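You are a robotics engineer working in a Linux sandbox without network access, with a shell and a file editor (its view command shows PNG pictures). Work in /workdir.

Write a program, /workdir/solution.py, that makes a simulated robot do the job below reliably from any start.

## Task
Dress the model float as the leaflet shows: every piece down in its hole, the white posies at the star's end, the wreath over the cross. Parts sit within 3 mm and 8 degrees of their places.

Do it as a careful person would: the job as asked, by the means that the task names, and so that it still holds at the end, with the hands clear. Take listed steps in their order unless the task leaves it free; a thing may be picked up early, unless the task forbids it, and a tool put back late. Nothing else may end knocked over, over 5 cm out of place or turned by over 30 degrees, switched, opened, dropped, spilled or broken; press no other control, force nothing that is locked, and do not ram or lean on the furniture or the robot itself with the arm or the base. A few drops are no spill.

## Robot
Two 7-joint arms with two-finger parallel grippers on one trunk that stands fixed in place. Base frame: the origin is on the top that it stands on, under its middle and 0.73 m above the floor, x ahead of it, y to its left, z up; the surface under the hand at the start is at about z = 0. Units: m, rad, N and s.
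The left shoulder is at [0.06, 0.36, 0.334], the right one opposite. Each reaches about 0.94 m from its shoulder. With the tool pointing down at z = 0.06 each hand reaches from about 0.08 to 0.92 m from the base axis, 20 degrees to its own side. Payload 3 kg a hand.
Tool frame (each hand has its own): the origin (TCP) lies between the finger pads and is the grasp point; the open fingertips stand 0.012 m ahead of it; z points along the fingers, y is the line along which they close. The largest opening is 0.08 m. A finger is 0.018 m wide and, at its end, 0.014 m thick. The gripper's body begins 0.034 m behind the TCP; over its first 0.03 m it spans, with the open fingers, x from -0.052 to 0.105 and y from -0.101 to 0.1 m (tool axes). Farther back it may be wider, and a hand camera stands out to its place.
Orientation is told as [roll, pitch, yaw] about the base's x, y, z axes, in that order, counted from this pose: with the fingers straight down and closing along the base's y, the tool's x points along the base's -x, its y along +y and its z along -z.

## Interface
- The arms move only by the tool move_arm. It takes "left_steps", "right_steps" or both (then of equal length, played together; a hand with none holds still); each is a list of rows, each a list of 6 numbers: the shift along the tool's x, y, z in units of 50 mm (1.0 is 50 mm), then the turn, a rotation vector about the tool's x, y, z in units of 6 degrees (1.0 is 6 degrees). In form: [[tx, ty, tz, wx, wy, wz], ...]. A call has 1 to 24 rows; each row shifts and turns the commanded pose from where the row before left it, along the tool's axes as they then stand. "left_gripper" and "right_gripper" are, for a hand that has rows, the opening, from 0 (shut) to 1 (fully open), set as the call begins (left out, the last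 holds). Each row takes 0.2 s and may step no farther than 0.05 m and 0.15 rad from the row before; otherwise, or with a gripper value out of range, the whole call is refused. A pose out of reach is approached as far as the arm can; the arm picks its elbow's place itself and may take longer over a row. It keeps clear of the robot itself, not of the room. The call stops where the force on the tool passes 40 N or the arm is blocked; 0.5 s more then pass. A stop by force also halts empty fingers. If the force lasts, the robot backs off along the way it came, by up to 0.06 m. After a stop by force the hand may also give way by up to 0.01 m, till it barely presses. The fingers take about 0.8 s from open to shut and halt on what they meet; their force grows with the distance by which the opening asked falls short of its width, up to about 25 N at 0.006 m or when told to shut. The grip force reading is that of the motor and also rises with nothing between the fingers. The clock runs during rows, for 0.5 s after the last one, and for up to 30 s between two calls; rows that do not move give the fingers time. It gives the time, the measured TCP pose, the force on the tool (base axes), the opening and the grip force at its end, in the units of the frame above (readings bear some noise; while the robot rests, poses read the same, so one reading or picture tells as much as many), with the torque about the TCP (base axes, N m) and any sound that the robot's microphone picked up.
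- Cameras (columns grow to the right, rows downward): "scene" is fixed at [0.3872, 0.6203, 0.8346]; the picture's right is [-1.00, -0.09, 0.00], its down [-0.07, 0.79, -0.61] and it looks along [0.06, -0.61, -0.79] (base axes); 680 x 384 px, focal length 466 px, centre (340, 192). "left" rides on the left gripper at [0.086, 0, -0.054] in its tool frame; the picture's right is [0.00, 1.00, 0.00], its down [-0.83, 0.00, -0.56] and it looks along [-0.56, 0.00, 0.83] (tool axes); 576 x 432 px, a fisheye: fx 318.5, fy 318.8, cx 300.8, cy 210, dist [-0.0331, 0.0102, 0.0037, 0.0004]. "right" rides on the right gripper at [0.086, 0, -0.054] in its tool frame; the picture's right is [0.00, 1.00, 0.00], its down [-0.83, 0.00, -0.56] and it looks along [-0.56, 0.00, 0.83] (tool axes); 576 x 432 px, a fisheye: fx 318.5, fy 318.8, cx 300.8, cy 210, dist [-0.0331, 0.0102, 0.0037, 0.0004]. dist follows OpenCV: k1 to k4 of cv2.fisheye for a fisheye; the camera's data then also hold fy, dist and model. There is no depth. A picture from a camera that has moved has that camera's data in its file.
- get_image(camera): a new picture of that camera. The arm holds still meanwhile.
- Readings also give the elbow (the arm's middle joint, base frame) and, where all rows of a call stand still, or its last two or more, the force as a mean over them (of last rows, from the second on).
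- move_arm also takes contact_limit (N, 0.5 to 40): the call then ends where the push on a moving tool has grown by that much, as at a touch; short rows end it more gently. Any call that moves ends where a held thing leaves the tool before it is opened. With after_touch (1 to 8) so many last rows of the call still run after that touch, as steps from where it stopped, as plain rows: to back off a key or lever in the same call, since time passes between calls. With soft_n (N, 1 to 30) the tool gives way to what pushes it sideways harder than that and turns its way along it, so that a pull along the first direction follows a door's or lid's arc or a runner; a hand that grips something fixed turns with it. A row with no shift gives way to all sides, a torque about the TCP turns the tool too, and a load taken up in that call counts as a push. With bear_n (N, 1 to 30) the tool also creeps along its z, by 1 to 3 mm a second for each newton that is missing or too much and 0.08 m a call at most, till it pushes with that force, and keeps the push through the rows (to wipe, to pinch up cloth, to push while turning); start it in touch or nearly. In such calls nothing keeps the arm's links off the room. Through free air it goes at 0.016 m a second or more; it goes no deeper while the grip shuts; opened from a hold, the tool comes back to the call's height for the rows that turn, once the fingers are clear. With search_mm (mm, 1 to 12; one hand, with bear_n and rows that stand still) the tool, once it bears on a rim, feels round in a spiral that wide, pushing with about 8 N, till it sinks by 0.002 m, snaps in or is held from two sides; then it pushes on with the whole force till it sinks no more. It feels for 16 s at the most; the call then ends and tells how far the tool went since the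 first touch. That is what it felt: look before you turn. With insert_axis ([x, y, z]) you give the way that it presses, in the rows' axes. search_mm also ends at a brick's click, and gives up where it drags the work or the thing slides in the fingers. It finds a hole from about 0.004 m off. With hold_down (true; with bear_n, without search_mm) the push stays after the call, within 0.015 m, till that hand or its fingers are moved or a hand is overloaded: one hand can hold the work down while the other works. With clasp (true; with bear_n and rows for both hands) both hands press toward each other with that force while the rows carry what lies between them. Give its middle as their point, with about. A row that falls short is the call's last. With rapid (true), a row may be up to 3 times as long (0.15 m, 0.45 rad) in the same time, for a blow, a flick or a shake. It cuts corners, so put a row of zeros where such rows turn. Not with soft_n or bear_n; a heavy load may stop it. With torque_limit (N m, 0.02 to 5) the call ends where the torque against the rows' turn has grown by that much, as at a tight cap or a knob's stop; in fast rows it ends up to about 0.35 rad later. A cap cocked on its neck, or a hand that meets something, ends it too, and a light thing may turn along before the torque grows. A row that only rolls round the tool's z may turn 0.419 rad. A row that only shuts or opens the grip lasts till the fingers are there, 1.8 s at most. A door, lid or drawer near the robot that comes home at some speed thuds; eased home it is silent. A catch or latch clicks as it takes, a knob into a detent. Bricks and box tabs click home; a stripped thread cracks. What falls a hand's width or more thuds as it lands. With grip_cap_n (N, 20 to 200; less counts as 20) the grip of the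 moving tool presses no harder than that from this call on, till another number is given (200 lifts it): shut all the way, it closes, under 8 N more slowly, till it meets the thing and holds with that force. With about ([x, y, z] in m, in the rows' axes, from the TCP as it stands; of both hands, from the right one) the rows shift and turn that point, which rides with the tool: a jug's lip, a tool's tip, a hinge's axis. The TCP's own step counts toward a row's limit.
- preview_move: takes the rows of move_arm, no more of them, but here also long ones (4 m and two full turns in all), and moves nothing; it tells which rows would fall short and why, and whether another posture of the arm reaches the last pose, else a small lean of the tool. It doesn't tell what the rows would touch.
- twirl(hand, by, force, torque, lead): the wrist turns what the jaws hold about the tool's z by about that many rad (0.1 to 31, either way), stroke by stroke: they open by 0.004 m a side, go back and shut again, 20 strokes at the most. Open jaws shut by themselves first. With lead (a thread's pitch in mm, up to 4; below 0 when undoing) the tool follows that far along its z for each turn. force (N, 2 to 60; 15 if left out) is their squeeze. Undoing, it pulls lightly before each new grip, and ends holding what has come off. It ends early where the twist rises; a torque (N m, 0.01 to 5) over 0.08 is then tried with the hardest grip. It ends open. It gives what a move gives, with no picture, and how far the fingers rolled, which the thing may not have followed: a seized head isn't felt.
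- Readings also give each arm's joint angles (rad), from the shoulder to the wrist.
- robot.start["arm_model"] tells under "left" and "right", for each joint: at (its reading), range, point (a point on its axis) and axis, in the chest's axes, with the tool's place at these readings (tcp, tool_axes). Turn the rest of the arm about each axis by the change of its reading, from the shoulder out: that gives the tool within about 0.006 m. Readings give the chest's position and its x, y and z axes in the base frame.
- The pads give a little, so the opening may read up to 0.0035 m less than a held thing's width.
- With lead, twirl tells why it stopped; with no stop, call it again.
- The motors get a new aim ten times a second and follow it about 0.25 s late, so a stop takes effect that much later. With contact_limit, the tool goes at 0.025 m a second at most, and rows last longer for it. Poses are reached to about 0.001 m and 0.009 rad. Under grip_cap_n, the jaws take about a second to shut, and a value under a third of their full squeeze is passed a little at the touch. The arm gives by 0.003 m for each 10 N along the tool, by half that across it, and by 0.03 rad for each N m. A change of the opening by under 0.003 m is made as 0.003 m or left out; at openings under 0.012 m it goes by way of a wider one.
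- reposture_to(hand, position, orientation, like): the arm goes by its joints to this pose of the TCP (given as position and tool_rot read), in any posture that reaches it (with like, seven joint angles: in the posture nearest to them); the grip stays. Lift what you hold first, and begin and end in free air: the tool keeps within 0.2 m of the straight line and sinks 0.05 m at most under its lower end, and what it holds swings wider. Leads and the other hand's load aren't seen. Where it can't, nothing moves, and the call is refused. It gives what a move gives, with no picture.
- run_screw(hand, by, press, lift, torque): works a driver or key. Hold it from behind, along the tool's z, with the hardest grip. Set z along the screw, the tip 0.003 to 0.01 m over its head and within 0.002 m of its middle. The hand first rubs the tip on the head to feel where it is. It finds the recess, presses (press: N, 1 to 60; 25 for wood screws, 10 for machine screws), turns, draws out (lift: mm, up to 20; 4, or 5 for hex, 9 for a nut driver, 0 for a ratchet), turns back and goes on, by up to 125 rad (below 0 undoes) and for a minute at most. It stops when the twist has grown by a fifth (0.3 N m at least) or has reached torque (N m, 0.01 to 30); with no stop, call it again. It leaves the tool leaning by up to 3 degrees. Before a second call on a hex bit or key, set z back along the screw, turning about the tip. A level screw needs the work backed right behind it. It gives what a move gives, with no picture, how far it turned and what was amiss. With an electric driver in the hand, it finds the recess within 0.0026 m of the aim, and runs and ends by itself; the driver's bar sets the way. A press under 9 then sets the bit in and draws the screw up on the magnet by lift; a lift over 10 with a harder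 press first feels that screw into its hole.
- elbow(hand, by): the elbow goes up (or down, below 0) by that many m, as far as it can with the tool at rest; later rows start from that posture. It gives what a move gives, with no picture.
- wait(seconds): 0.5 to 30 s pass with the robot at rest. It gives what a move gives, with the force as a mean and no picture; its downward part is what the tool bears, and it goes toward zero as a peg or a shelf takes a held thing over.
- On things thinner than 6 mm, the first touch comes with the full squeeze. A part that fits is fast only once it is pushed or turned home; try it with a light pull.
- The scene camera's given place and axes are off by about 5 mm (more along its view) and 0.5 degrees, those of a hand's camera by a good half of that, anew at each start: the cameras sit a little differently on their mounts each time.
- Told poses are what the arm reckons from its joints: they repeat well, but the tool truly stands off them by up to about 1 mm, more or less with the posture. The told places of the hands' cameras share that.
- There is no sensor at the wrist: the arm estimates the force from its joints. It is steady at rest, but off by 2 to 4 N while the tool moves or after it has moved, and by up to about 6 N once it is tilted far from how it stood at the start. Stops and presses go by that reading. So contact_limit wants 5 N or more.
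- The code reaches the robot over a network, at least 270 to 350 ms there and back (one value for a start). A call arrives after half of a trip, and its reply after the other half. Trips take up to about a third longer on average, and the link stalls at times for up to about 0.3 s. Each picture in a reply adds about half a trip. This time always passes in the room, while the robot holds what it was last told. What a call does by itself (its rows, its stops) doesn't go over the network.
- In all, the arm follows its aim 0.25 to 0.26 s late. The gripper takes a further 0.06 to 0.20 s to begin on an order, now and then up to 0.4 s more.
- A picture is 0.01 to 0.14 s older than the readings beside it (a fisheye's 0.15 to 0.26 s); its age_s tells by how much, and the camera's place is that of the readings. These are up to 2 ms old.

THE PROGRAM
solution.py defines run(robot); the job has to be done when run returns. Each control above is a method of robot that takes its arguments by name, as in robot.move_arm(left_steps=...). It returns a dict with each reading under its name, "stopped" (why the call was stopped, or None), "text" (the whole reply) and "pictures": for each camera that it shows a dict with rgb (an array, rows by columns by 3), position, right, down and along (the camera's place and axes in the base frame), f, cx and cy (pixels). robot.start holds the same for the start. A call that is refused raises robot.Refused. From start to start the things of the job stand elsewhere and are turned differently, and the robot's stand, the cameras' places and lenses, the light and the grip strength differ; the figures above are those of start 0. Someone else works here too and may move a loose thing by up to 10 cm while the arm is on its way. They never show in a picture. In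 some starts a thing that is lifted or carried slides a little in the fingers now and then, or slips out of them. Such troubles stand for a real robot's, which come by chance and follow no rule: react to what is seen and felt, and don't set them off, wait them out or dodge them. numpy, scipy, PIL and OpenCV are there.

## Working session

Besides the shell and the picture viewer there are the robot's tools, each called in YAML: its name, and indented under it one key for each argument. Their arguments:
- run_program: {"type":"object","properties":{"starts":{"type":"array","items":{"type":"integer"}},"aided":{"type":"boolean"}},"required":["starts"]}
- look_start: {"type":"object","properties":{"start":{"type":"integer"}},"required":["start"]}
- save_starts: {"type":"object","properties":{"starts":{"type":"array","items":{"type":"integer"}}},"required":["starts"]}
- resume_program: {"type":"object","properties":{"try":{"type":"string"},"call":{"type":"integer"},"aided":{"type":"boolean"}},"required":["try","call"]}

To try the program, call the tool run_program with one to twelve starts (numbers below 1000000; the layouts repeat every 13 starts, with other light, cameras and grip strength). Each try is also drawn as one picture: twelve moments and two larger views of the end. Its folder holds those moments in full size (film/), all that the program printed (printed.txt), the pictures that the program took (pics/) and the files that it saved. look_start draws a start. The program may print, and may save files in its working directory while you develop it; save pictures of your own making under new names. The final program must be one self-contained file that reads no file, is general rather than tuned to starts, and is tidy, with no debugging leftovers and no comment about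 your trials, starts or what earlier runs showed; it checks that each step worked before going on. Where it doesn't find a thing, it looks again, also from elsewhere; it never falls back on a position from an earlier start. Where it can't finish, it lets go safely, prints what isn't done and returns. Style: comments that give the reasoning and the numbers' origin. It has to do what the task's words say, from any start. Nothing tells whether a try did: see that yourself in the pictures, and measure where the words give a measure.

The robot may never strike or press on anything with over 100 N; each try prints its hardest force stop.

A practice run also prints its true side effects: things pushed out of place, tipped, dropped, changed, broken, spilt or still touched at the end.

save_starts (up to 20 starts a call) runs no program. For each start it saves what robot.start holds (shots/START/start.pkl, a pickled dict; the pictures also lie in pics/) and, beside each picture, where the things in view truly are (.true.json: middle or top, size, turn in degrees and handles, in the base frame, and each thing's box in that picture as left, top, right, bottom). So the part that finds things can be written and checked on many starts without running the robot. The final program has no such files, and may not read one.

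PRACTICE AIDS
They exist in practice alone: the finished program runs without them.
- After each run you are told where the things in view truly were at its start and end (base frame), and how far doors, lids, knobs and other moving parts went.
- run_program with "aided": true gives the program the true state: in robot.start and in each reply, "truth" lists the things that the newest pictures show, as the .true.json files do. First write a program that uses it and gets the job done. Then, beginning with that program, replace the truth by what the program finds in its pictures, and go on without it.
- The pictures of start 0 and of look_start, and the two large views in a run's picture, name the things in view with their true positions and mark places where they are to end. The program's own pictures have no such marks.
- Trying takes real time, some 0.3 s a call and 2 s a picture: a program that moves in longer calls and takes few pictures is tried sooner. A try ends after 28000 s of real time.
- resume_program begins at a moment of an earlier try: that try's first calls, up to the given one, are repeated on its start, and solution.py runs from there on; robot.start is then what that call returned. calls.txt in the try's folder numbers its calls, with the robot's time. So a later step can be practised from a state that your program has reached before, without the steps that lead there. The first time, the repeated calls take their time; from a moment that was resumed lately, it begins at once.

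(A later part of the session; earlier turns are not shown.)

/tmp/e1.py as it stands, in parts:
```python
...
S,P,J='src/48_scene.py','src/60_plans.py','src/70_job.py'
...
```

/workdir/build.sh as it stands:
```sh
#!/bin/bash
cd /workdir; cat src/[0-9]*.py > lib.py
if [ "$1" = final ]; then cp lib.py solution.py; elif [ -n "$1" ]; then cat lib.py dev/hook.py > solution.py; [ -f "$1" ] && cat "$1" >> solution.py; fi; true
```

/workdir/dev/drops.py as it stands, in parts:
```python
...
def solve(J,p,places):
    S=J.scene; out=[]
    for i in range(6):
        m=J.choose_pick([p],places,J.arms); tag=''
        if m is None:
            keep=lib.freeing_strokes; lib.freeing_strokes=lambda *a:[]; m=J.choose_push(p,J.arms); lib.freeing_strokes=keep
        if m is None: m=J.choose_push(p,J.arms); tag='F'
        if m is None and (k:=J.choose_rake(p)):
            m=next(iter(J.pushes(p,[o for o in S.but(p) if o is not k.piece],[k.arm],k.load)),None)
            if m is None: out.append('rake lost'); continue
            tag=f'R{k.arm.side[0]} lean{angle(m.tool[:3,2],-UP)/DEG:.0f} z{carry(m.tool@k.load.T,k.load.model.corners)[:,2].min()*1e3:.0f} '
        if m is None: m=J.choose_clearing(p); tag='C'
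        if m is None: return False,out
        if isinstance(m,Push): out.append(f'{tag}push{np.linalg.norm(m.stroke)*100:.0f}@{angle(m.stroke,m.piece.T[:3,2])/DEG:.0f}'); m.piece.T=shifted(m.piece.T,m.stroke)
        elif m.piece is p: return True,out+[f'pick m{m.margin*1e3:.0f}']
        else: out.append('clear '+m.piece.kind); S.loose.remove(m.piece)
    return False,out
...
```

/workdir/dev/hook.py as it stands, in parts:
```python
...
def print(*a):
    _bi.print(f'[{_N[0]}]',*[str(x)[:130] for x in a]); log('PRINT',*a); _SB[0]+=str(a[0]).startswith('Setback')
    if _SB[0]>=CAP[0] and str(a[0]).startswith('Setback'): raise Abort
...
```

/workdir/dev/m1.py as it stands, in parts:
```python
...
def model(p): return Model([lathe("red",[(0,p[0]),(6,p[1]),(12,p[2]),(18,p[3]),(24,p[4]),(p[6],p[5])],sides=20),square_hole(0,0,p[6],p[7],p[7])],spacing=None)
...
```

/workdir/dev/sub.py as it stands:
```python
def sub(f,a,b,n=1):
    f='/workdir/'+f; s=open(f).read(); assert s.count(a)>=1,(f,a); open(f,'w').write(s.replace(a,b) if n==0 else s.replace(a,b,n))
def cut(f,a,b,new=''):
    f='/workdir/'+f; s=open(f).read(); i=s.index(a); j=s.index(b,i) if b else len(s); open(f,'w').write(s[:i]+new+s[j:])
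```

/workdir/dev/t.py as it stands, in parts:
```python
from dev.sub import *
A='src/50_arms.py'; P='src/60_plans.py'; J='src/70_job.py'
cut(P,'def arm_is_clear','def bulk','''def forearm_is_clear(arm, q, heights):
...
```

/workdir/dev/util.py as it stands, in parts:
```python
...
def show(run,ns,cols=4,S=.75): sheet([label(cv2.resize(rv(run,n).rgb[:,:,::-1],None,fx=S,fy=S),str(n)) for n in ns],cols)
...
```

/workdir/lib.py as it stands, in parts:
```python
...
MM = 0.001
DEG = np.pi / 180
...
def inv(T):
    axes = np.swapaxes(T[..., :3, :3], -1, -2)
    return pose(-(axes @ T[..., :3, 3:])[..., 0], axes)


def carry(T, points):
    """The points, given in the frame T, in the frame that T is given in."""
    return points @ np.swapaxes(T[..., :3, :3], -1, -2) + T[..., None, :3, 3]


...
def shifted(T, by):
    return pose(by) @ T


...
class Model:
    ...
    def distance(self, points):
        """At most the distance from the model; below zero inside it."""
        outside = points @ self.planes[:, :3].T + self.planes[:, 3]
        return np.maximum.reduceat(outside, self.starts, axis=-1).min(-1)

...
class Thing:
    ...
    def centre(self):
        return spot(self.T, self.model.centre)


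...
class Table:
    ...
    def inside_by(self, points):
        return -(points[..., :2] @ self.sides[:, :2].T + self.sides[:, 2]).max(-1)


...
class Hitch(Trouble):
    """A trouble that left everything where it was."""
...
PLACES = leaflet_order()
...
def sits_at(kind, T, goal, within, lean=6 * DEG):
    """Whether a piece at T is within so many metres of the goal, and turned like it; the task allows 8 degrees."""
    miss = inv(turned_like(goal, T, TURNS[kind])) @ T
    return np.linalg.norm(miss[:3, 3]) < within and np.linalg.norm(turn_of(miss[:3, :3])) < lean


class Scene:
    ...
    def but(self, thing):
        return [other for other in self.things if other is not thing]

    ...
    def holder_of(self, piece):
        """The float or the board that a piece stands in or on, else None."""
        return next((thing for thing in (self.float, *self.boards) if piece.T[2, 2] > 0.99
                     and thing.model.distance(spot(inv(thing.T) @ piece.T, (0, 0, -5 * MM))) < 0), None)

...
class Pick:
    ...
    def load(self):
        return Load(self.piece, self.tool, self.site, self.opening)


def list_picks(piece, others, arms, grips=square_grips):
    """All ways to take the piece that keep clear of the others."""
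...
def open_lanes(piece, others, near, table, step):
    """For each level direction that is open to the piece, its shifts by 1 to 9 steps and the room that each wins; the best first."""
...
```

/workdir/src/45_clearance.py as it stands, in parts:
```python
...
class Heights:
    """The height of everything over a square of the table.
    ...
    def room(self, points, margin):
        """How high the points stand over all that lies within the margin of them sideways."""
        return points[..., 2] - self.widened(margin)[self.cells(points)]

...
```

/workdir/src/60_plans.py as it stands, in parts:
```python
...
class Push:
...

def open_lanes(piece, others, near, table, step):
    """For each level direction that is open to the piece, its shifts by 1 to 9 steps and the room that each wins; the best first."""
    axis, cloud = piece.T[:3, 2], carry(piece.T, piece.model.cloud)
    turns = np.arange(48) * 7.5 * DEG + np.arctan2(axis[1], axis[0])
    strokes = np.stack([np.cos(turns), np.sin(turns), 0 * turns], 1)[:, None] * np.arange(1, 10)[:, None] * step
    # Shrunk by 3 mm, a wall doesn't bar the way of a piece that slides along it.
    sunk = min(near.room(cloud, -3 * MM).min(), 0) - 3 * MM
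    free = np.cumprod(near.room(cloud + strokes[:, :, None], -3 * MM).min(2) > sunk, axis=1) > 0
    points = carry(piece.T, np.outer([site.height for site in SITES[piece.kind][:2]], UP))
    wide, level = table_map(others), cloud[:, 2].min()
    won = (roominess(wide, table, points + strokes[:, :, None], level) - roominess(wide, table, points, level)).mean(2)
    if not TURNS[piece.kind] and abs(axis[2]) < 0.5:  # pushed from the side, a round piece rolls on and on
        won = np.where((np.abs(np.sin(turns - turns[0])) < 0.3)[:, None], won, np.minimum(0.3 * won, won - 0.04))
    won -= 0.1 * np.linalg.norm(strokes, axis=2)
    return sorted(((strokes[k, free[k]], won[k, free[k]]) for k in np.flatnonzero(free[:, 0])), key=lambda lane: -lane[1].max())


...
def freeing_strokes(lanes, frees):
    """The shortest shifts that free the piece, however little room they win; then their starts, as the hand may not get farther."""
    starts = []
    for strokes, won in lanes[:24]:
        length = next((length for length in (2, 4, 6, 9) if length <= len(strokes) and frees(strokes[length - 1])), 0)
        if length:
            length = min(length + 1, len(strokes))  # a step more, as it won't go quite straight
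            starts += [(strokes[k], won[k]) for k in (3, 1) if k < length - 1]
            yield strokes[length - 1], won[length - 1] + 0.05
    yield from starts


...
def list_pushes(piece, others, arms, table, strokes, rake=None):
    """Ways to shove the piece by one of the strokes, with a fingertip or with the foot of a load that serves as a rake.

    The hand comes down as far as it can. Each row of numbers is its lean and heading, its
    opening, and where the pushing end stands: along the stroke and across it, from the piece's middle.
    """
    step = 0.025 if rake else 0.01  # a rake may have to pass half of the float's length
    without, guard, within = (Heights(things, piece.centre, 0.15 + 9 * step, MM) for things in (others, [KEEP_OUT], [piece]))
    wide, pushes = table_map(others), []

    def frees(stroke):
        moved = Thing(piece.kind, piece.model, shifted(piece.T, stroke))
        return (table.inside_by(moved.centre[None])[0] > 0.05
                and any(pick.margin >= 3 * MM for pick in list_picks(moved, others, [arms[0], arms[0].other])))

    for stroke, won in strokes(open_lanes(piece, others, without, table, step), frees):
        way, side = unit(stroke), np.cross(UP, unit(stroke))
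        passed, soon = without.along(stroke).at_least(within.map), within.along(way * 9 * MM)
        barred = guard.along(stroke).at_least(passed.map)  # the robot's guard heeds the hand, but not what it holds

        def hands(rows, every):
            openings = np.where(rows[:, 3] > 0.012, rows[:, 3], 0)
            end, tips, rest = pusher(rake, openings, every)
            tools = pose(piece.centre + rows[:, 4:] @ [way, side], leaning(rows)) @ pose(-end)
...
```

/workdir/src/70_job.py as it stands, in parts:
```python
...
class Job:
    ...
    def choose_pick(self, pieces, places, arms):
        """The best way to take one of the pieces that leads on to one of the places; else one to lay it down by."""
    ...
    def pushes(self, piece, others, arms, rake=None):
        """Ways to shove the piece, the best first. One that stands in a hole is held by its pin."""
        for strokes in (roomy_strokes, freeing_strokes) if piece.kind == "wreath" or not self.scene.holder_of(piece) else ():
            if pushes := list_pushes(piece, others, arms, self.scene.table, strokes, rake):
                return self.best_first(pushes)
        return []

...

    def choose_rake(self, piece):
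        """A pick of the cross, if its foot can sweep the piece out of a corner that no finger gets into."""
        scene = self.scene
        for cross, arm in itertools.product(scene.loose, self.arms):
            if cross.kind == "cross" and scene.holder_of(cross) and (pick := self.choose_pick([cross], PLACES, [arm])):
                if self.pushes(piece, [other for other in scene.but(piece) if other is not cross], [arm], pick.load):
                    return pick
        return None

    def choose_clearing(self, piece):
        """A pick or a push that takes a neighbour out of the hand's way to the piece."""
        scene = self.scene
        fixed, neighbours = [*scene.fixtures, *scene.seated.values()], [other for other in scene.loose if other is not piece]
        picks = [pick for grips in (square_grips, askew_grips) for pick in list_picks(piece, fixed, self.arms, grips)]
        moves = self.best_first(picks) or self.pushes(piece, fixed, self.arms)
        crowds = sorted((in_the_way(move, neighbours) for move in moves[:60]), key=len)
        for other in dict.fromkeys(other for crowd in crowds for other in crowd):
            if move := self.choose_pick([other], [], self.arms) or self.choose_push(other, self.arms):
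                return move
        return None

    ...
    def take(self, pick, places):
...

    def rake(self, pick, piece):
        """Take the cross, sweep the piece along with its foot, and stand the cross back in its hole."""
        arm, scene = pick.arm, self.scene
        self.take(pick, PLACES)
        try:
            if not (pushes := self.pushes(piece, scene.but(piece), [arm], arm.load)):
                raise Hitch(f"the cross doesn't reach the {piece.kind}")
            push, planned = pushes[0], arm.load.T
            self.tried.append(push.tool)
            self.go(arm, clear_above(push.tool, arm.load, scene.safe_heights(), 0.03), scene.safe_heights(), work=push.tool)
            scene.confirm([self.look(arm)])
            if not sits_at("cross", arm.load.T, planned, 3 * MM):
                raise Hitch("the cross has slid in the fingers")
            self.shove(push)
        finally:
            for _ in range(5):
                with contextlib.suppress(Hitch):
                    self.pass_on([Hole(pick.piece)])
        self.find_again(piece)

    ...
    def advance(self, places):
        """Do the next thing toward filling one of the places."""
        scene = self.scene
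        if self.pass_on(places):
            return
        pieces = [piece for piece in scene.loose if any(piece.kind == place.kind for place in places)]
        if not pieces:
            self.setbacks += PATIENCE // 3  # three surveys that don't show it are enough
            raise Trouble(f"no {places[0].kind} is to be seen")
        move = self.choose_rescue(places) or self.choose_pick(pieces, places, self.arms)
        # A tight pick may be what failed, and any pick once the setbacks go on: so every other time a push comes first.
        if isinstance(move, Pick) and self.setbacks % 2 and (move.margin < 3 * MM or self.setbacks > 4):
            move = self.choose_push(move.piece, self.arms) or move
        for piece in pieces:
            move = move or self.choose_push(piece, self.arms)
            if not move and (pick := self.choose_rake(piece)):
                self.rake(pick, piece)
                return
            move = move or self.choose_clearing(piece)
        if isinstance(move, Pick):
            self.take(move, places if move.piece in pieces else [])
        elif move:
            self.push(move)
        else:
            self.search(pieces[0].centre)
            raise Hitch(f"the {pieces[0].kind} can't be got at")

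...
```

View /workdir/pics/a.png

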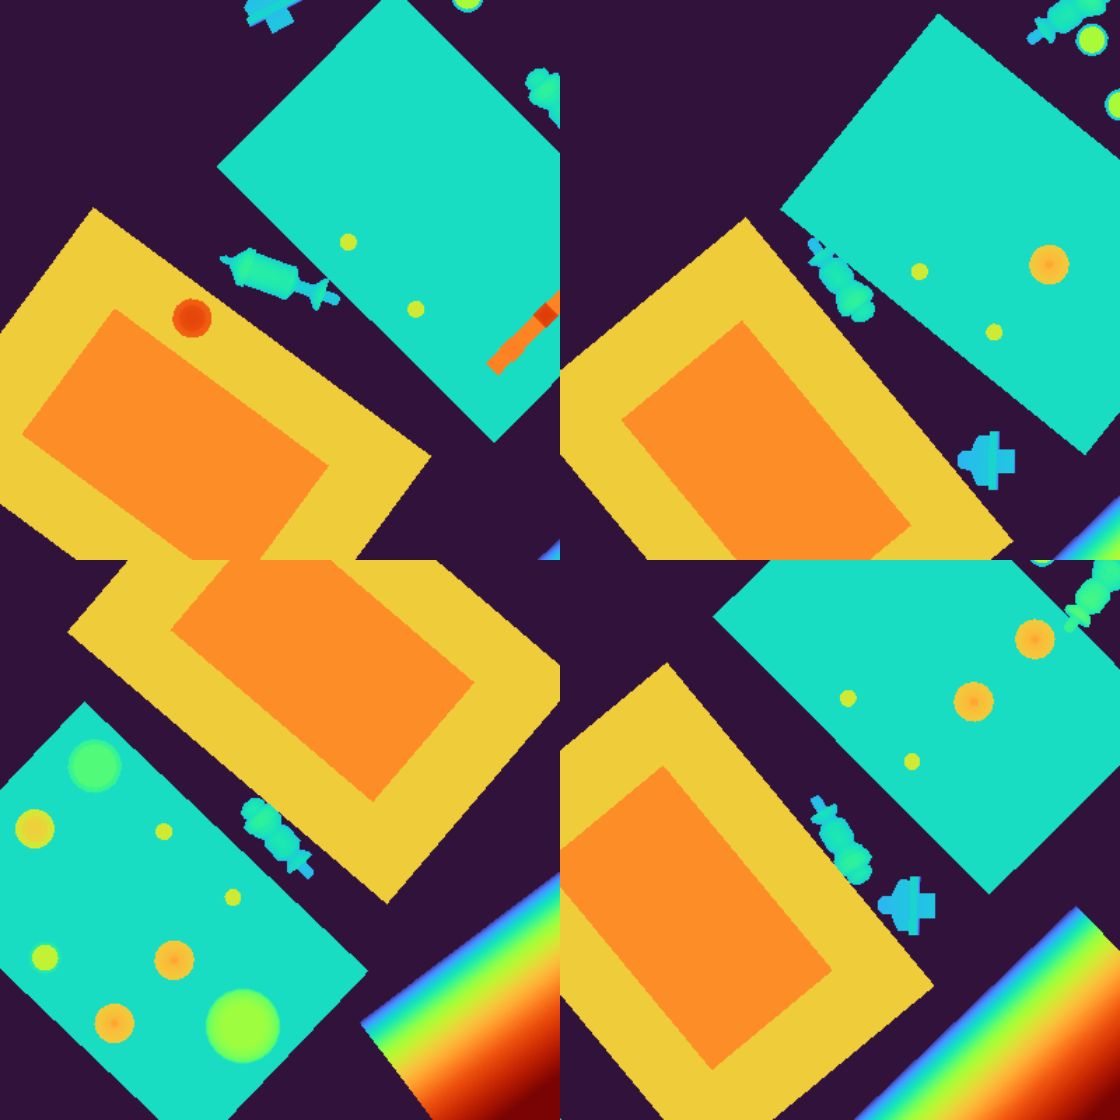

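```bash
cd /workdir && export OMP_NUM_THREADS=1 OPENBLAS_NUM_THREADS=1; grep -n "shove" -A3 runs/037_start6/log.txt | cut -c1-200; cat > dev/y2.py <<'EOF'
from dev.y1 import *
J,p=get(*CASES[3]); S=J.scene; near=Heights(S.but(p),p.centre,.375,MM); print('sunk',near.room(carry(p.T,p.model.cloud),-3*MM).min())
last=None
for n in range(20,len(glob.glob('runs/037_start6/v*.pkl'))+1):
    v=load('runs/037_start6/v%03d.pkl'%n); w=[(k,(T[:2,3]*1e3).round().tolist()) for k,T,f in v['things'] if k=='wreath' or k=='board' and T[1,3]>0]
    if last is None or len(w)!=len(last) or max(np.abs(np.subtract(a[1],b[1])).max() for a,b in zip(w,last))>2: print(n,w); last=w
EOF
python -m dev.y2; cat src/45_clearance.py
```

```text
181:> shove <PUSH white posy [302.  71.  28.] left by [33. 37.  0.] z125 op47 merit-6.1>
182-    [107] t215 l move n6 cont=6 [300.8  81.1 124.7] q [ 0.8 -0.1  0.   2.8  0.8  0.5 -0.2] F [1. 1. 2.] w11.9   
183-    [109] t218 l move n3 cont=6 [334.2 119.8 123.8] q [ 0.7 -0.1 -0.   2.8  0.7  0.5 -0.3] F [-4.  2.  3.] w11.9   
184-    [110] t220 l move n6 [332.3 116.9 155. ] q [ 0.7 -0.2 -0.   2.8  0.6  0.6 -0.2] F [ 2.  1. -1.] w11.9   
--
324:> shove <PUSH white posy [520. -88.  35.] left by [39. 32.  0.] z103 op0 merit-3.7>
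325-    [184] t340 l move n7 cont=6 [ 463.9 -174.8  102.7] q [ 1.2  0.9 -0.2  1.3 -0.4  1.4  1.3] F [-0.  0.  0.] w11.9   
326-    [186] t343 l move n3 cont=6 [ 502.1 -143.8  103.7] q [ 1.1  0.9 -0.2  1.3 -0.5  1.4  1.2] F [-2. -1.  1.] w11.9   
327-    [187] t345 l move n7 [ 498.5 -146.5  132.9] q [ 1.1  0.9 -0.2  1.3 -0.5  1.4  1.2] F [-1. -0. -1.] w11.9   
--
471:> shove <PUSH white posy [340.  96.  12.] left by [ 67. 105.   0.] z103 op27 merit-5.2>
472-    [268] t501 l move n7 cont=6 [335.9 106.9 102.4] q [ 0.6  0.1  0.   2.7  1.1  0.6 -2.8] F [1. 2. 2.] w11.9   
473-    [270] t507 l move n7 cont=6 [402.  212.7 103. ] q [ 0.4  0.1 -0.1  2.7  0.8  0.7 -2.9] F [ 1.  1. -1.] w11.9   
474-    [271] t510 l move n7 [399.4 208.9 133. ] q [ 0.4 -0.  -0.1  2.7  0.8  0.8 -2.8] F [-1.  1.  0.] w11.9   
--
585:> shove <PUSH white posy [404. 165.  12.] left by [-95. -81.  -0.] z105 op60 merit-5.0>
586-    [325] t636 l move n7 cont=6 [389.1 172.8 104.8] q [ 0.4  0.   0.2  2.8 -1.4  0.5 -0.6] F [ 1. -1.  1.] w11.9   
587-    [327] t642 l move n7 cont=6 [292.4  90.9 105. ] q [ 0.6  0.   0.4  2.8 -1.1  0.6 -0.4] F [3. 0. 0.] w11.9   
588-    [328] t645 l move n7 [295.9  93.8 134.4] q [ 0.6 -0.1  0.4  2.8 -0.9  0.6 -0.6] F [ 1.  0. -2.] w11.9   
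--
666:> shove <PUSH white posy [325. 130.  12.] left by [62. 65.  0.] z36 op42 merit-0.1>
667-    [374] t753 l move n2 cont=6 [317.4 110.4  36.4] q [ 1.5  0.3 -0.6  2.9 -0.1 -0.1  0.2] F [-0.  0.  2.] w42.1   
668-    [376] t758 l move n5 cont=6 [378.1 176.6  35.1] q [ 1.1  0.3 -0.5  2.8 -0.2 -0.2  0. ] F [-0. -1.  0.] w42.1   
669-    [377] t760 l move n6 [374.7 173.3  64.3] q [ 1.3  0.2 -0.7  2.9 -0.2 -0.1 -0. ] F [-0. -0. -1.] w42.1   
sunk -0.06293986198905699
20 [('board', [238.0, 179.0]), ('wreath', [353.0, 212.0])]
99 [('board', [233.0, 183.0]), ('wreath', [346.0, 218.0])]
104 [('board', [234.0, 182.0]), ('wreath', [349.0, 216.0])]

# ---------------------------------------------------------------- keeping clear

class Heights:
    """The height of everything over a square of the table.

    A hand that is clear of it can come straight down, and go straight up again.
    """

    def __init__(self, things, middle, half, cell):
        self.corner, self.cell, self.grown = np.asarray(middle[:2]) - half, cell, {}
        self.map = np.zeros((int(2 * half / cell),) * 2, np.float32)
        for thing in things:
            corners = (carry(thing.T, thing.model.corners)[:, :2] - self.corner) / cell
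            low, high = (np.clip(v, 0, len(self.map)).astype(int) for v in (corners.min(0), corners.max(0) + 2))
            cells = np.mgrid[low[0]:high[0], low[1]:high[1]].reshape(2, -1).T
            for part in np.array_split(cells, 1 + len(cells) * len(thing.model.planes) // 1000000):
                at = tuple(part.T)
                self.map[at] = np.maximum(self.map[at], thing.model.tops(thing.T, self.corner + part * cell))

    def widened(self, margin):
        """The map with everything grown sideways by the margin, or shrunk if that is below 0."""
        reach = int(round(margin / self.cell))
        if reach not in self.grown:
            x, y = np.mgrid[-abs(reach):abs(reach) + 1, -abs(reach):abs(reach) + 1]
            disc = (np.hypot(x, y) <= abs(reach) + 0.3).astype(np.uint8)
            self.grown[reach] = (cv2.dilate if reach > 0 else cv2.erode)(self.map, disc)
        return self.grown[reach]

    def at_least(self, heights):
        higher = copy.copy(self)
        higher.map, higher.grown = np.maximum(self.map, heights), {}
        return higher

    def along(self, way):
        """The map of the highest thing that is passed on this way from each place."""
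        x, y = np.round(way[:2] / self.cell).astype(int).tolist()
        reach = max(abs(x), abs(y))
        line = cv2.line(np.zeros((2 * reach + 1,) * 2, np.uint8), (reach, reach), (reach + y, reach + x), 1)
        return self.at_least(cv2.dilate(self.map, line))

    def cells(self, points):
        cells = np.clip((points[..., :2] - self.corner) / self.cell + 0.5, 0, len(self.map) - 1).astype(np.int32)
        return cells[..., 0], cells[..., 1]

    def room(self, points, margin):
        """How high the points stand over all that lies within the margin of them sideways."""
        return points[..., 2] - self.widened(margin)[self.cells(points)]

    def apart(self, points, height):
        """How far the points lie, sideways, from all that reaches this height."""
        return cv2.distanceTransform((self.map < height).astype(np.uint8), cv2.DIST_L2, 5)[self.cells(points)] * self.cell


def table_map(things):
    """A coarse map of all that the arms can reach. The robot itself keeps off its stand."""
    return Heights([thing for thing in things if thing.kind != "stand"], (0.3, 0), 0.8, 5 * MM)


def spot_map(things, middle):
    """A fine map, wide enough for a leaning hand."""
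    return Heights([KEEP_OUT, *things], middle, 0.24, MM)


def spread_over(solid, spacing):
    """Points on a convex solid's edges and faces, about `spacing` mm apart."""
    hull, points = ConvexHull(solid[1]), []
    for a, b, c in hull.points[hull.simplices]:
        n = int(max(np.linalg.norm(b - a), np.linalg.norm(c - a), np.linalg.norm(c - b)) / spacing * 2) + 1
        i, j = np.triu_indices(n + 1)
        points.append(a + np.outer(i, b - a) / n + np.outer(n - j, c - a) / n)
    points = np.vstack(points)
    points = points[np.argsort(-np.linalg.norm(points - hull.points.mean(0), axis=1))]
    return points[np.unique(np.floor(points / spacing + 0.5), axis=0, return_index=True)[1]] * MM


# Points on the hand: close together near the fingertips, wider apart farther back.
FINGER = np.vstack([spread_over(solid, 3) for solid in gripper_solids(0)[3:6]])
BODY = np.vstack([spread_over(solid, spacing) for solid, spacing in zip(gripper_solids(0)[6:], (6, 5, 6, 5, 16, 25))])
BODY = BODY[(BODY[:, 2] > -70 * MM) | (np.arange(len(BODY)) % 3 == 0)]
ROUGH_HAND = np.vstack([spread_over(solid, 22) for solid in gripper_solids(OPEN)])
OPEN_HAND = Model(gripper_solids(OPEN), spacing=None)
# The robot's own guard lets no hand into this space round its stand, as preview_move tells.
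GUARD_SOLIDS = [solid for y in (-360, 360) for solid in (
    box("robot", (-90, 60), (y - 95, y + 95), (0, 153)),
    *(lathe("robot", [(0, r), (top, r)], (60, y), 24) for r, top in ((104, 153), (68, 390))))]
KEEP_OUT = Thing("guard", Model(STAND_SOLIDS + GUARD_SOLIDS, spacing=None), np.eye(4))
KEEP_OUT_MAP = table_map([KEEP_OUT])
TALLEST = 0.27  # the leaflet and the cross on the float are 0.263 m high
UNSEEN = table_map([]).at_least(TALLEST)
MARGINS = np.array([1, 2, 3, 4.5, 6, 9]) * MM


def fingers(opening, every=1):
    """Points on both fingers, for one opening or for each of several."""
    side = FINGER[::every] + np.multiply.outer(opening, (0, 0.5, 0))[..., None, :]
    return np.concatenate([side, side * (1, -1, 1)], -2)


def clearance(heights, tools, openings):
    """For each tool pose, the widest of MARGINS that the hand keeps from everything, or 0.

    Fingertips may come within a millimetre of what is under them: heights are the best known sizes.
    """
    kept, openings = np.zeros(len(tools)), np.broadcast_to(openings, len(tools))
    alive = np.flatnonzero(heights.room(carry(tools, BODY[::9]), MARGINS[0]).min(1) > 0)
    for part in np.array_split(alive, 1 + len(alive) // 100):
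        body, tips = (carry(tools[part], points).astype(np.float32) for points in (BODY, fingers(openings[part])))
        for margin in MARGINS:
            clear = heights.room(body, margin).min(1) > min(margin, 6 * MM)
            clear &= heights.room(tips, margin).min(1) > MM
            part, body, tips = part[clear], body[clear], tips[clear]
            kept[part] = margin
    return kept


def leaning(numbers):
    """The hand's axes from the first three numbers of each row: its lean about x and y, and its heading."""
    return rot(numbers[:, :3] * (1, 1, 0)) @ rot(numbers[:, :3] * UP) @ FINGERS_DOWN


def best_of(merit_of, low, high, count=40):
    """Rows of numbers within the bounds, and their merits: the best of many random ones, each bettered in ever smaller steps."""
    low, high = np.array(low), np.array(high)
    rows = RANDOM.uniform(low, high, (2400, len(low)))
    rows = rows[np.argsort(-np.concatenate([merit_of(part) for part in np.array_split(rows, 6)]))[:count]]
    for spread in 0.09 * 0.78 ** np.arange(10):
        change = RANDOM.normal(size=(10, *rows.shape)) * spread * np.minimum(high - low, 2)
        change[0] = 0
        tries = np.clip(rows + change, low, high)
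        merits = merit_of(tries.reshape(-1, len(low))).reshape(10, -1)
        rows = tries[merits.argmax(0), np.arange(count)]
    return rows, merits.max(0)
```

```bash
cd /workdir && export OMP_NUM_THREADS=1 OPENBLAS_NUM_THREADS=1; tail -62 runs/037_start6/log.txt | grep -v "fit " | cut -c1-170; python - <<'EOF'
from dev.util import *
n=len(glob.glob('runs/037_start6/v*.pkl')); print(n); show('037_start6',list(range(n-11,n+1)),4,.6)
EOF
```

```text
  chose <white posy [384. 192.  12.] right other24 m4.5 tilt16 op79 sk0 ptilt85> 0.3s
    [395] t792 r move n4 grip=0.99 [377.6 198.3  73.3] q [ 1.1  0.7  0.   1.7 -0.4  0.8 -1.3] F [-1.  0.  0.] w78.0   
    [396] look right v105
    [398] t796 r move n4 cont=6 [382.  193.3  20.2] q [ 1.1  0.8  0.   1.7 -0.4  0.7 -1.2] F [-1. -0.  1.] w78.0   
    [399] t798 r move n1 grip=0.0 [382.1 193.1  20.3] q [ 1.1  0.8  0.   1.7 -0.4  0.8 -1.2] F [-1. -0.  0.] w71.0   
    [400] t800 r move n6 [381.7 193.   50.1] q [ 1.1  0.7  0.   1.7 -0.4  0.8 -1.3] F [ 0.  1. -1.] w71.0   
    [401] look right v106
      load white posy [ -0.8 -24.2   8.2] [ 0.01  1.   -0.01] doubts 0
  chose <lantern [ 622. -251.   54.] right head50 m9.0 tilt0 op35 sk0 ptilt0> 1.9s
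> take <lantern [ 622. -251.   54.] right head50 m9.0 tilt0 op35 sk0 ptilt0> 
    [403] t804 r move n4 [382.1 193.2 190.2] q [ 1.1  0.5  0.   1.8 -0.3  1.  -1.3] F [-1.  0. -0.] w71.0   
    [404] t807 r repo n0 [ 639.1 -258.4  190.6] q [ 0.2  0.3 -0.   2.2 -0.1  0.6 -2.4] F [-2. -0. -0.] w70.7   
    [406] t808 r move n1 [ 639.5 -257.9  184.8] q [ 0.2  0.3 -0.   2.2 -0.1  0.6 -2.4] F [-1. -1.  0.] w70.7   
    [407] look right v107
      load white posy [  2.2 -23.3   8.4] [ 0.01  1.   -0.01] doubts 0
  chose <lantern [ 620. -250.   54.] right head50 m9.0 tilt0 op35 sk0 ptilt0> 0.6s
    [409] t812 r move n4 grip=0.44 [ 620.3 -250.4  124.6] q [ 0.1  0.4  0.   2.2 -0.   0.6 -2.6] F [-1.  1.  0.] w70.7   
    [410] look right v108
      load white posy [  2.5 -23.3   8.4] [-0.    1.   -0.01] doubts 0
    [412] t814 r move n4 cont=6 [ 621.4 -249.9  120.9] q [ 0.1  0.4  0.1  2.1 -0.   0.6 -2.6] F [-1.  1.  1.] w70.7 stopped in row 1 (right hand): TOUCH  
    [413] t816 r move n2 [ 620.2 -250.2  131.6] q [ 0.1  0.4  0.1  2.2 -0.   0.6 -2.6] F [-0.  0. -0.] w70.7   
PRINT Setback: the hand met something on its way to the lantern
    [415] t818 r move n4 [ 621.2 -250.1  311.7] q [ 0.1  0.1  0.1  2.  -0.   1.  -2.6] F [-1. -0. -0.] w70.7   
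    [416] t821 r repo n0 [ 391.5 -515.1  388.4] q [-0.4 -0.6 -0.   2.5  0.   1.3 -0.8] F [-0. -0. -0.] w70.7   
108
```

View /workdir/pics/a.png

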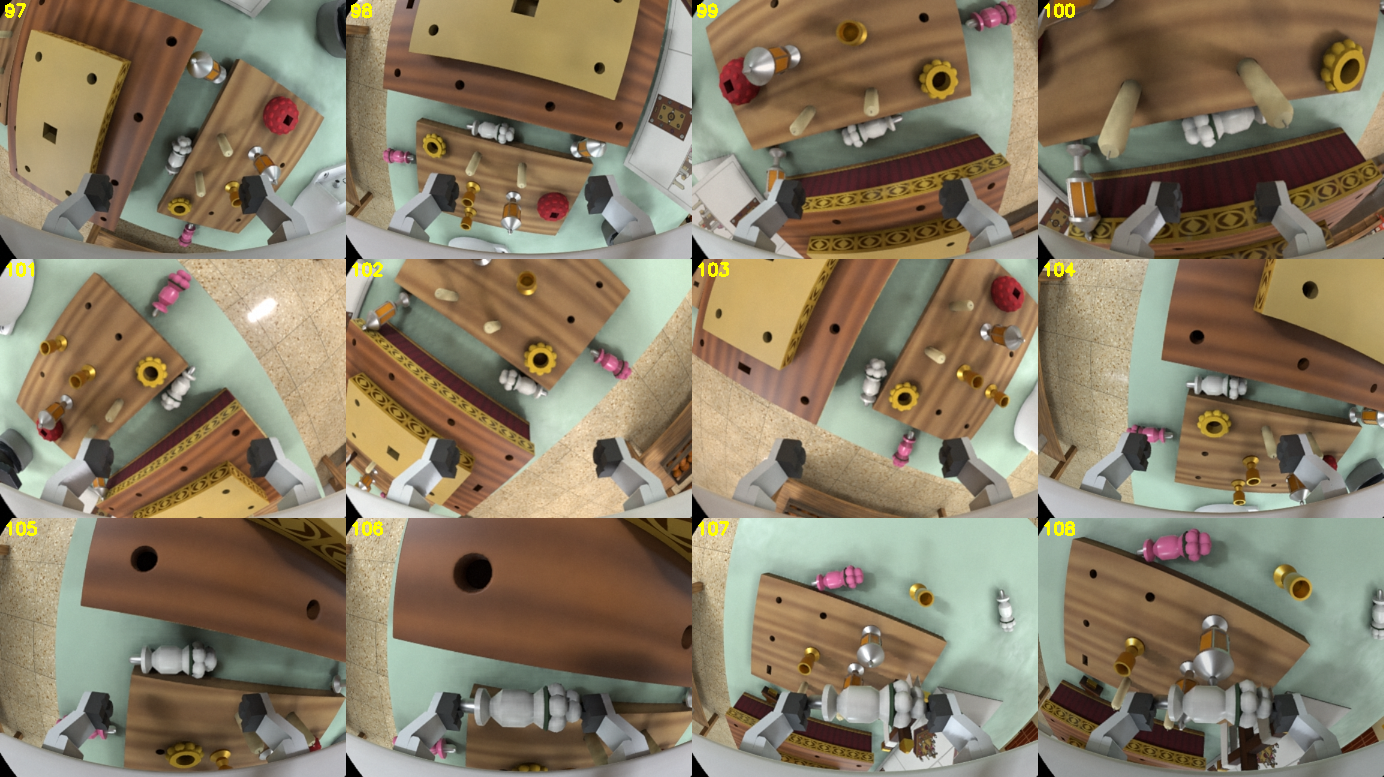

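```bash
cd /workdir && export OMP_NUM_THREADS=1 OPENBLAS_NUM_THREADS=1; cp -r src bak/src_run037; python - <<'EOF'
from dev.sub import *
f='src/60_plans.py'
sub(f,'''    # Shrunk by 3 mm, a wall doesn't bar the way of a piece that slides along it.
    sunk = min(near.room(cloud, -3 * MM).min(), 0) - 3 * MM
    free = np.cumprod(near.room(cloud + strokes[:, :, None], -3 * MM).min(2) > sunk, axis=1) > 0
''','''    # Shrunk by 3 mm, a wall doesn't bar the way of a piece that slides along it; nor does it bar the points that seem sunk in it.
    clear = (near.room(cloud + strokes[:, :, None], -3 * MM) > -3 * MM) | (near.room(cloud, -MM) < -MM)
    free = np.cumprod(clear.all(2), axis=1) > 0
''')
sub(f,'''    turns = np.arange(48) * 7.5 * DEG + np.arctan2(axis[1], axis[0])
''','''    walls = [np.arctan2(thing.T[1, 0], thing.T[0, 0]) for thing in others
             if thing.kind in ("float", "board") and thing.model.distance(carry(inv(thing.T), cloud)).min() < 0.02]
    turns = np.r_[np.arange(48) * 7.5 * DEG + np.arctan2(axis[1], axis[0]), np.add.outer(walls, np.arange(4) * np.pi / 2).ravel()]
''')
f='src/70_job.py'
cut(f,'    def choose_rake(self, piece):','    def choose_clearing','''    def choose_rake(self, piece):
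        """A pick of the cross and a push with it, if its foot can sweep the piece out of a corner that no finger gets into."""
        scene = self.scene
        for cross, arm in itertools.product(scene.loose, self.arms):
            if cross.kind == "cross" and scene.holder_of(cross) and (pick := self.choose_pick([cross], PLACES, [arm])):
                if pushes := self.pushes(piece, [other for other in scene.but(piece) if other is not cross], [arm], pick.load):
                    return pick, pushes[0]
        return None

''')
cut(f,'    def rake(self, pick, piece):','            self.tried.append(push.tool)','''    def rake(self, pick, push):
        """Take the cross, sweep the piece along with its foot, and stand the cross back in its hole."""
        arm, scene, piece, planned = pick.arm, self.scene, push.piece, pick.load.T
        self.take(pick, PLACES)
        try:
            if not sits_at("cross", arm.load.T, planned, 2 * MM):
                if not (pushes := self.pushes(piece, scene.but(piece), [arm], arm.load)):
                    raise Hitch(f"the cross doesn't reach the {piece.kind}")
                push, planned = pushes[0], arm.load.T
''')
sub(f,'''            if not move and (pick := self.choose_rake(piece)):
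                self.rake(pick, piece)
''','''            if not move and (raking := self.choose_rake(piece)):
                self.rake(*raking)
''')
sub('dev/drops.py',"""            m=next(iter(J.pushes(p,[o for o in S.but(p) if o is not k.piece],[k.arm],k.load)),None)
""","""            k,m=k
""")
EOF
cat dev/sub.py; ./build.sh; sed -n '/def choose_rake/,/def choose_clearing/p;/def rake/,/def lay_down/p' src/70_job.py
cat > dev/y3.py <<'EOF'
from dev.y1 import *
from dev.drops import solve
import sys
for i in map(int,sys.argv[1:]):
    J,p=get(*CASES[i]); t=time.time(); print(CASES[i],solve(J,p,[q for q in PLACES if q.kind==p.kind and q not in J.scene.seated]),(p.centre*1e3).round(),'%.0fs'%(time.time()-t),flush=True)
EOF
(timeout 550 python -m dev.y3 0 1 > /tmp/a1.txt 2>&1 &); timeout 550 python -m dev.y3 2 3; sleep 20; cat /tmp/a1.txt
```

```text
def sub(f,a,b,n=1):
    f='/workdir/'+f; s=open(f).read(); assert s.count(a)>=1,(f,a); open(f,'w').write(s.replace(a,b) if n==0 else s.replace(a,b,n))
def cut(f,a,b,new=''):
    f='/workdir/'+f; s=open(f).read(); i=s.index(a); j=s.index(b,i) if b else len(s); open(f,'w').write(s[:i]+new+s[j:])
    def choose_rake(self, piece):
        """A pick of the cross and a push with it, if its foot can sweep the piece out of a corner that no finger gets into."""
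        scene = self.scene
        for cross, arm in itertools.product(scene.loose, self.arms):
            if cross.kind == "cross" and scene.holder_of(cross) and (pick := self.choose_pick([cross], PLACES, [arm])):
                if pushes := self.pushes(piece, [other for other in scene.but(piece) if other is not cross], [arm], pick.load):
                    return pick, pushes[0]
        return None

    def choose_clearing(self, piece):
    def rake(self, pick, push):
        """Take the cross, sweep the piece along with its foot, and stand the cross back in its hole."""
        arm, scene, piece, planned = pick.arm, self.scene, push.piece, pick.load.T
        self.take(pick, PLACES)
        try:
            if not sits_at("cross", arm.load.T, planned, 2 * MM):
                if not (pushes := self.pushes(piece, scene.but(piece), [arm], arm.load)):
                    raise Hitch(f"the cross doesn't reach the {piece.kind}")
                push, planned = pushes[0], arm.load.T
            self.tried.append(push.tool)
            self.go(arm, clear_above(push.tool, arm.load, scene.safe_heights(), 0.03), scene.safe_heights(), work=push.tool)
            scene.confirm([self.look(arm)])
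            if not sits_at("cross", arm.load.T, planned, 3 * MM):
                raise Hitch("the cross has slid in the fingers")
            self.shove(push)
        finally:
            for _ in range(5):
                with contextlib.suppress(Hitch):
                    self.pass_on([Hole(pick.piece)])
        self.find_again(piece)

    def lay_down(self, arm):
('037_start4', 100, 'white posy', (0.302, 0.044)) (False, ['Rl lean8 z1 push5@10']) [335.  82.  12.] 59s
('037_start8', 63, 'white posy', (0.478, -0.112)) (True, ['clear taper', 'clear knocker', 'pick m3']) [ 478. -112.   12.] 51s
('037_start10', 103, 'lantern', (0.556, -0.067)) (False, []) [556. -67.  13.] 30s
('037_start8', 84, 'white posy', (0.561, -0.057)) (False, []) [560. -55.  12.] 16s
```

```bash
cd /workdir && export OMP_NUM_THREADS=1 OPENBLAS_NUM_THREADS=1; cat > dev/y4.py <<'EOF'
from dev.y1 import *
import sys
for i in map(int,sys.argv[1:]):
    J,p=get(*CASES[i]); S=J.scene; near=Heights(S.but(p),p.centre,.375,MM); fixed=[*S.fixtures,*S.seated.values()]; print(CASES[i])
    for s,w in open_lanes(p,S.but(p),near,S.table,.02):
        if len(s)<3: continue
        out=[]
        for k in s:
            m=Thing(p.kind,p.model,shifted(p.T,k)); f=lambda o,g:max([q.margin for q in list_picks(m,o,J.arms,g)],default=0)*1e3
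            out.append('%.0f:%.0f/%.0f'%(S.table.inside_by(m.centre[None])[0]*100,f(S.but(p),square_grips),f(fixed,square_grips)))
        print('  ',(s[-1]*1e3).round(),*out,flush=True)
EOF
(timeout 550 python -m dev.y4 0 1 > /tmp/a1.txt 2>&1 &); timeout 550 python -m dev.y4 2 3; sleep 10; cat /tmp/a1.txt
```

```text
('037_start4', 100, 'white posy', (0.302, 0.044))
   [-50. -33.   0.] 31:0/0 32:0/0 34:0/0
   [-76. -65.   0.] 31:0/0 33:0/0 35:0/0 37:0/0 39:0/0
   [45. 66.  0.] 27:0/0 25:0/0 23:0/0 21:0/0
   [-67. -75.   0.] 31:0/0 33:0/0 35:0/0 37:0/0 39:0/0
   [-69. -73.   0.] 31:0/0 33:0/0 35:0/0 37:0/0 39:0/0
   [53. 60.  0.] 27:0/0 25:0/0 23:0/0 21:0/0
   [-65. -76.   0.] 31:0/0 33:0/0 35:0/0 37:0/0 39:0/0
   [117. 137.   0.] 27:0/0 25:0/0 23:0/0 21:0/0 19:0/0 17:0/0 15:0/0 13:0/0 11:0/0
('037_start8', 63, 'white posy', (0.478, -0.112))
   [74. 31.  0.] 25:0/0 23:0/3 22:0/0 20:0/0
   [58. 16.  0.] 25:0/5 24:0/0 22:0/0
   [121.  71.   0.] 25:0/0 23:0/0 21:0/3 19:0/0 17:0/0 16:0/0 14:0/0
   [142. 111.   0.] 25:0/0 23:0/0 21:0/0 19:0/0 17:0/0 15:0/0 13:0/0 11:0/0 9:0/0
   [139. 115.   0.] 25:0/0 23:0/0 21:0/0 19:0/0 17:0/0 15:0/0 13:0/0 11:0/0 9:2/2
('037_start10', 103, 'lantern', (0.556, -0.067))
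   [103. 147.   0.] 16:0/0 14:0/0 12:0/0 10:0/0 9:0/0 7:0/0 5:6/6 3:9/9 1:9/9
   [107. 145.   0.] 16:0/0 14:0/0 12:0/0 10:0/0 8:0/0 6:0/0 5:9/9 3:9/9 1:9/9
   [ 83. 160.   0.] 16:0/0 15:0/0 13:0/0 11:0/0 9:0/0 7:0/0 5:0/0 3:9/9 1:9/9
   [21. 56.  0.] 17:0/0 15:0/0 13:0/0
   [122. 133.   0.] 16:0/0 14:0/0 12:0/0 10:0/0 8:0/0 6:0/0 4:9/9 2:9/9 0:9/9
   [127. 127.   0.] 16:0/0 14:0/0 12:0/0 10:0/0 8:0/0 6:0/0 4:9/9 2:9/9 0:9/9
   [-85. -85.   0.] 20:0/0 22:0/0 24:0/0 26:0/0 28:0/0 30:0/0
   [-41. -44.   0.] 20:0/0 22:0/0 24:0/0
   [-61. -51.   0.] 20:0/0 22:0/0 24:0/0 26:0/0
('037_start8', 84, 'white posy', (0.561, -0.057))
   [-86. -83.  -0.] 19:0/0 21:0/0 23:0/0 25:0/0 27:0/0 29:0/0
   [-112. -141.   -0.] 19:0/0 21:0/0 23:0/0 25:0/0 27:0/0 29:0/0 31:0/0 33:0/0 35:0/0
   [-93. -76.   0.] 19:0/0 21:0/0 23:0/0 25:0/0 27:0/2 29:0/6
   [-113. -140.    0.] 19:0/0 21:0/0 23:0/0 25:0/0 27:0/0 29:0/0 31:0/0 33:0/0 35:0/0
   [-97. -71.  -0.] 19:0/0 21:0/0 23:0/0 25:0/2 27:0/5 29:0/5
```

```bash
cd /workdir && export OMP_NUM_THREADS=1 OPENBLAS_NUM_THREADS=1; python - <<'EOF'
from dev.sub import *
f='src/60_plans.py'
sub(f,'def open_lanes(piece, others, near, table, step):','def open_lanes(piece, others, near, table, reach):')
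sub(f,'its shifts by 1 to 9 steps and the room','its shifts by 1 to `reach` cm and the room')
sub(f,'np.arange(1, 10)[:, None] * step','np.arange(1, reach + 1)[:, None] * 0.01')
sub(f,'''        length = next((length for length in (2, 4, 6, 9) if length <= len(strokes) and frees(strokes[length - 1])), 0)
        if length:
            length = min(length + 1, len(strokes))  # a step more, as it won't go quite straight
''','''        lengths = [length for length in (2, 4, 6, 9, 12, 14, 16, 19, 22) if length <= len(strokes)]
        if length := next((length for length in lengths if frees(strokes[length - 1])), 0):
            length = min(length + 1, len(strokes))  # a centimetre more, as it won't go quite straight
''')
sub(f,'''    step = 0.025 if rake else 0.01  # a rake may have to pass half of the float's length
    without, guard, within = (Heights(things, piece.centre, 0.15 + 9 * step, MM)''','''    reach = 22 if rake else 9  # cm; a rake may have to take a piece from the float's middle till past its end
    without, guard, within = (Heights(things, piece.centre, 0.15 + 0.01 * reach, MM)''')
sub(f,'open_lanes(piece, others, without, table, step)','open_lanes(piece, others, without, table, reach)')
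sub(f,'table.inside_by(moved.centre[None])[0] > 0.05','table.inside_by(moved.centre[None])[0] > 0.045')
f='src/70_job.py'
sub(f,'''        for strokes in (roomy_strokes, freeing_strokes) if piece.kind == "wreath" or not self.scene.holder_of(piece) else ():
''','''        kinds = (freeing_strokes, roomy_strokes) if rake else (roomy_strokes, freeing_strokes)
        for strokes in kinds if piece.kind == "wreath" or not self.scene.holder_of(piece) else ():
''')
EOF
./build.sh; (nohup sh -c 'python -m dev.y3 0 1 2 3; python -m dev.z3;  python -m dev.drops s 1 15 29 30 32 42' > /tmp/a1.txt 2>&1 &); (nohup python -m dev.drops s 3 12 18 21 23 34 36 37 40 41 46 > /tmp/a2.txt 2>&1 &) ; sleep 570; cat /tmp/a1.txt /tmp/a2.txt
```

```text
('037_start10', 103, 'lantern', (0.556, -0.067)) (False, ['Rl lean25 z3 push4@15', 'Fpush2@17']) [591. -18.  13.] 76s
('037_start8', 84, 'white posy', (0.561, -0.057)) (False, []) [560. -55.  12.] 16s
('037_start4', 100, 'white posy', (0.302, 0.044)) (False, ['Rl lean5 z2 push2@10', 'Rl lean20 z2 push2@10', 'Rl lean1 z1 push2@10', 'Rl lean30 z2 push2@10', 'Rl lean34 z1 push2@10', 'Rl lean30 z1 push2@9']) [381. 135.  12.] 167s
('037_start8', 63, 'white posy', (0.478, -0.112)) (True, ['clear taper', 'clear lantern', 'clear knocker', 'pick m2']) [ 478. -112.   12.] 74s
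032_start5810
  push lantern right [-36. -34.   0.] tip z 0.01 25s
  pick lantern r foot2 m9.0 tilt13 pitch75 1s
033_start7771
  push lantern left [-11. -17.   0.] tip z 0.017 14s
  push lantern left [-18. -24.   0.] tip z 0.018 12s
  pick lantern l foot2 m6.0 tilt8 pitch90 1s
ok   1 t80 v69 candlestick [108. 255.] ['Rl lean52 z1 push2@75', 'Rl lean42 z2 push15@90', 'pick m5'] 82s
ok   3 t93 v46 knocker [536. -91.] ['Rl lean22 z2 push17@7', 'pick m9'] 15s
ok   12 t83 v202 taper [ 449. -138.] ['Rl lean10 z2 push20@165', 'pick m9'] 39s
ok   18 t96 v118 candlestick [326.  67.] ['Rl lean25 z3 push15@4', 'pick m9'] 51s
ok   21 t99 v59 knocker [527. -98.] ['Rl lean28 z1 push17@7', 'pick m6'] 28s
ok   23 t83 v168 lantern [268.  30.] ['Rl lean1 z2 push20@165', 'pick m9'] 41s
ok   34 t87 v215 taper [ 331. -141.] ['Rl lean21 z1 push14@7', 'Fpush2@68', 'Fpush2@8', 'Fpush5@53', 'pick m5'] 143s
ok   36 t88 v204 taper [539. -44.] ['Rl lean1 z1 push22@168', 'pick m6'] 41s
FAIL 37 101 v165 lantern [310.  62.] [] 53s
FAIL 40 t88 v213 taper [363. 122.] [] 54s
```

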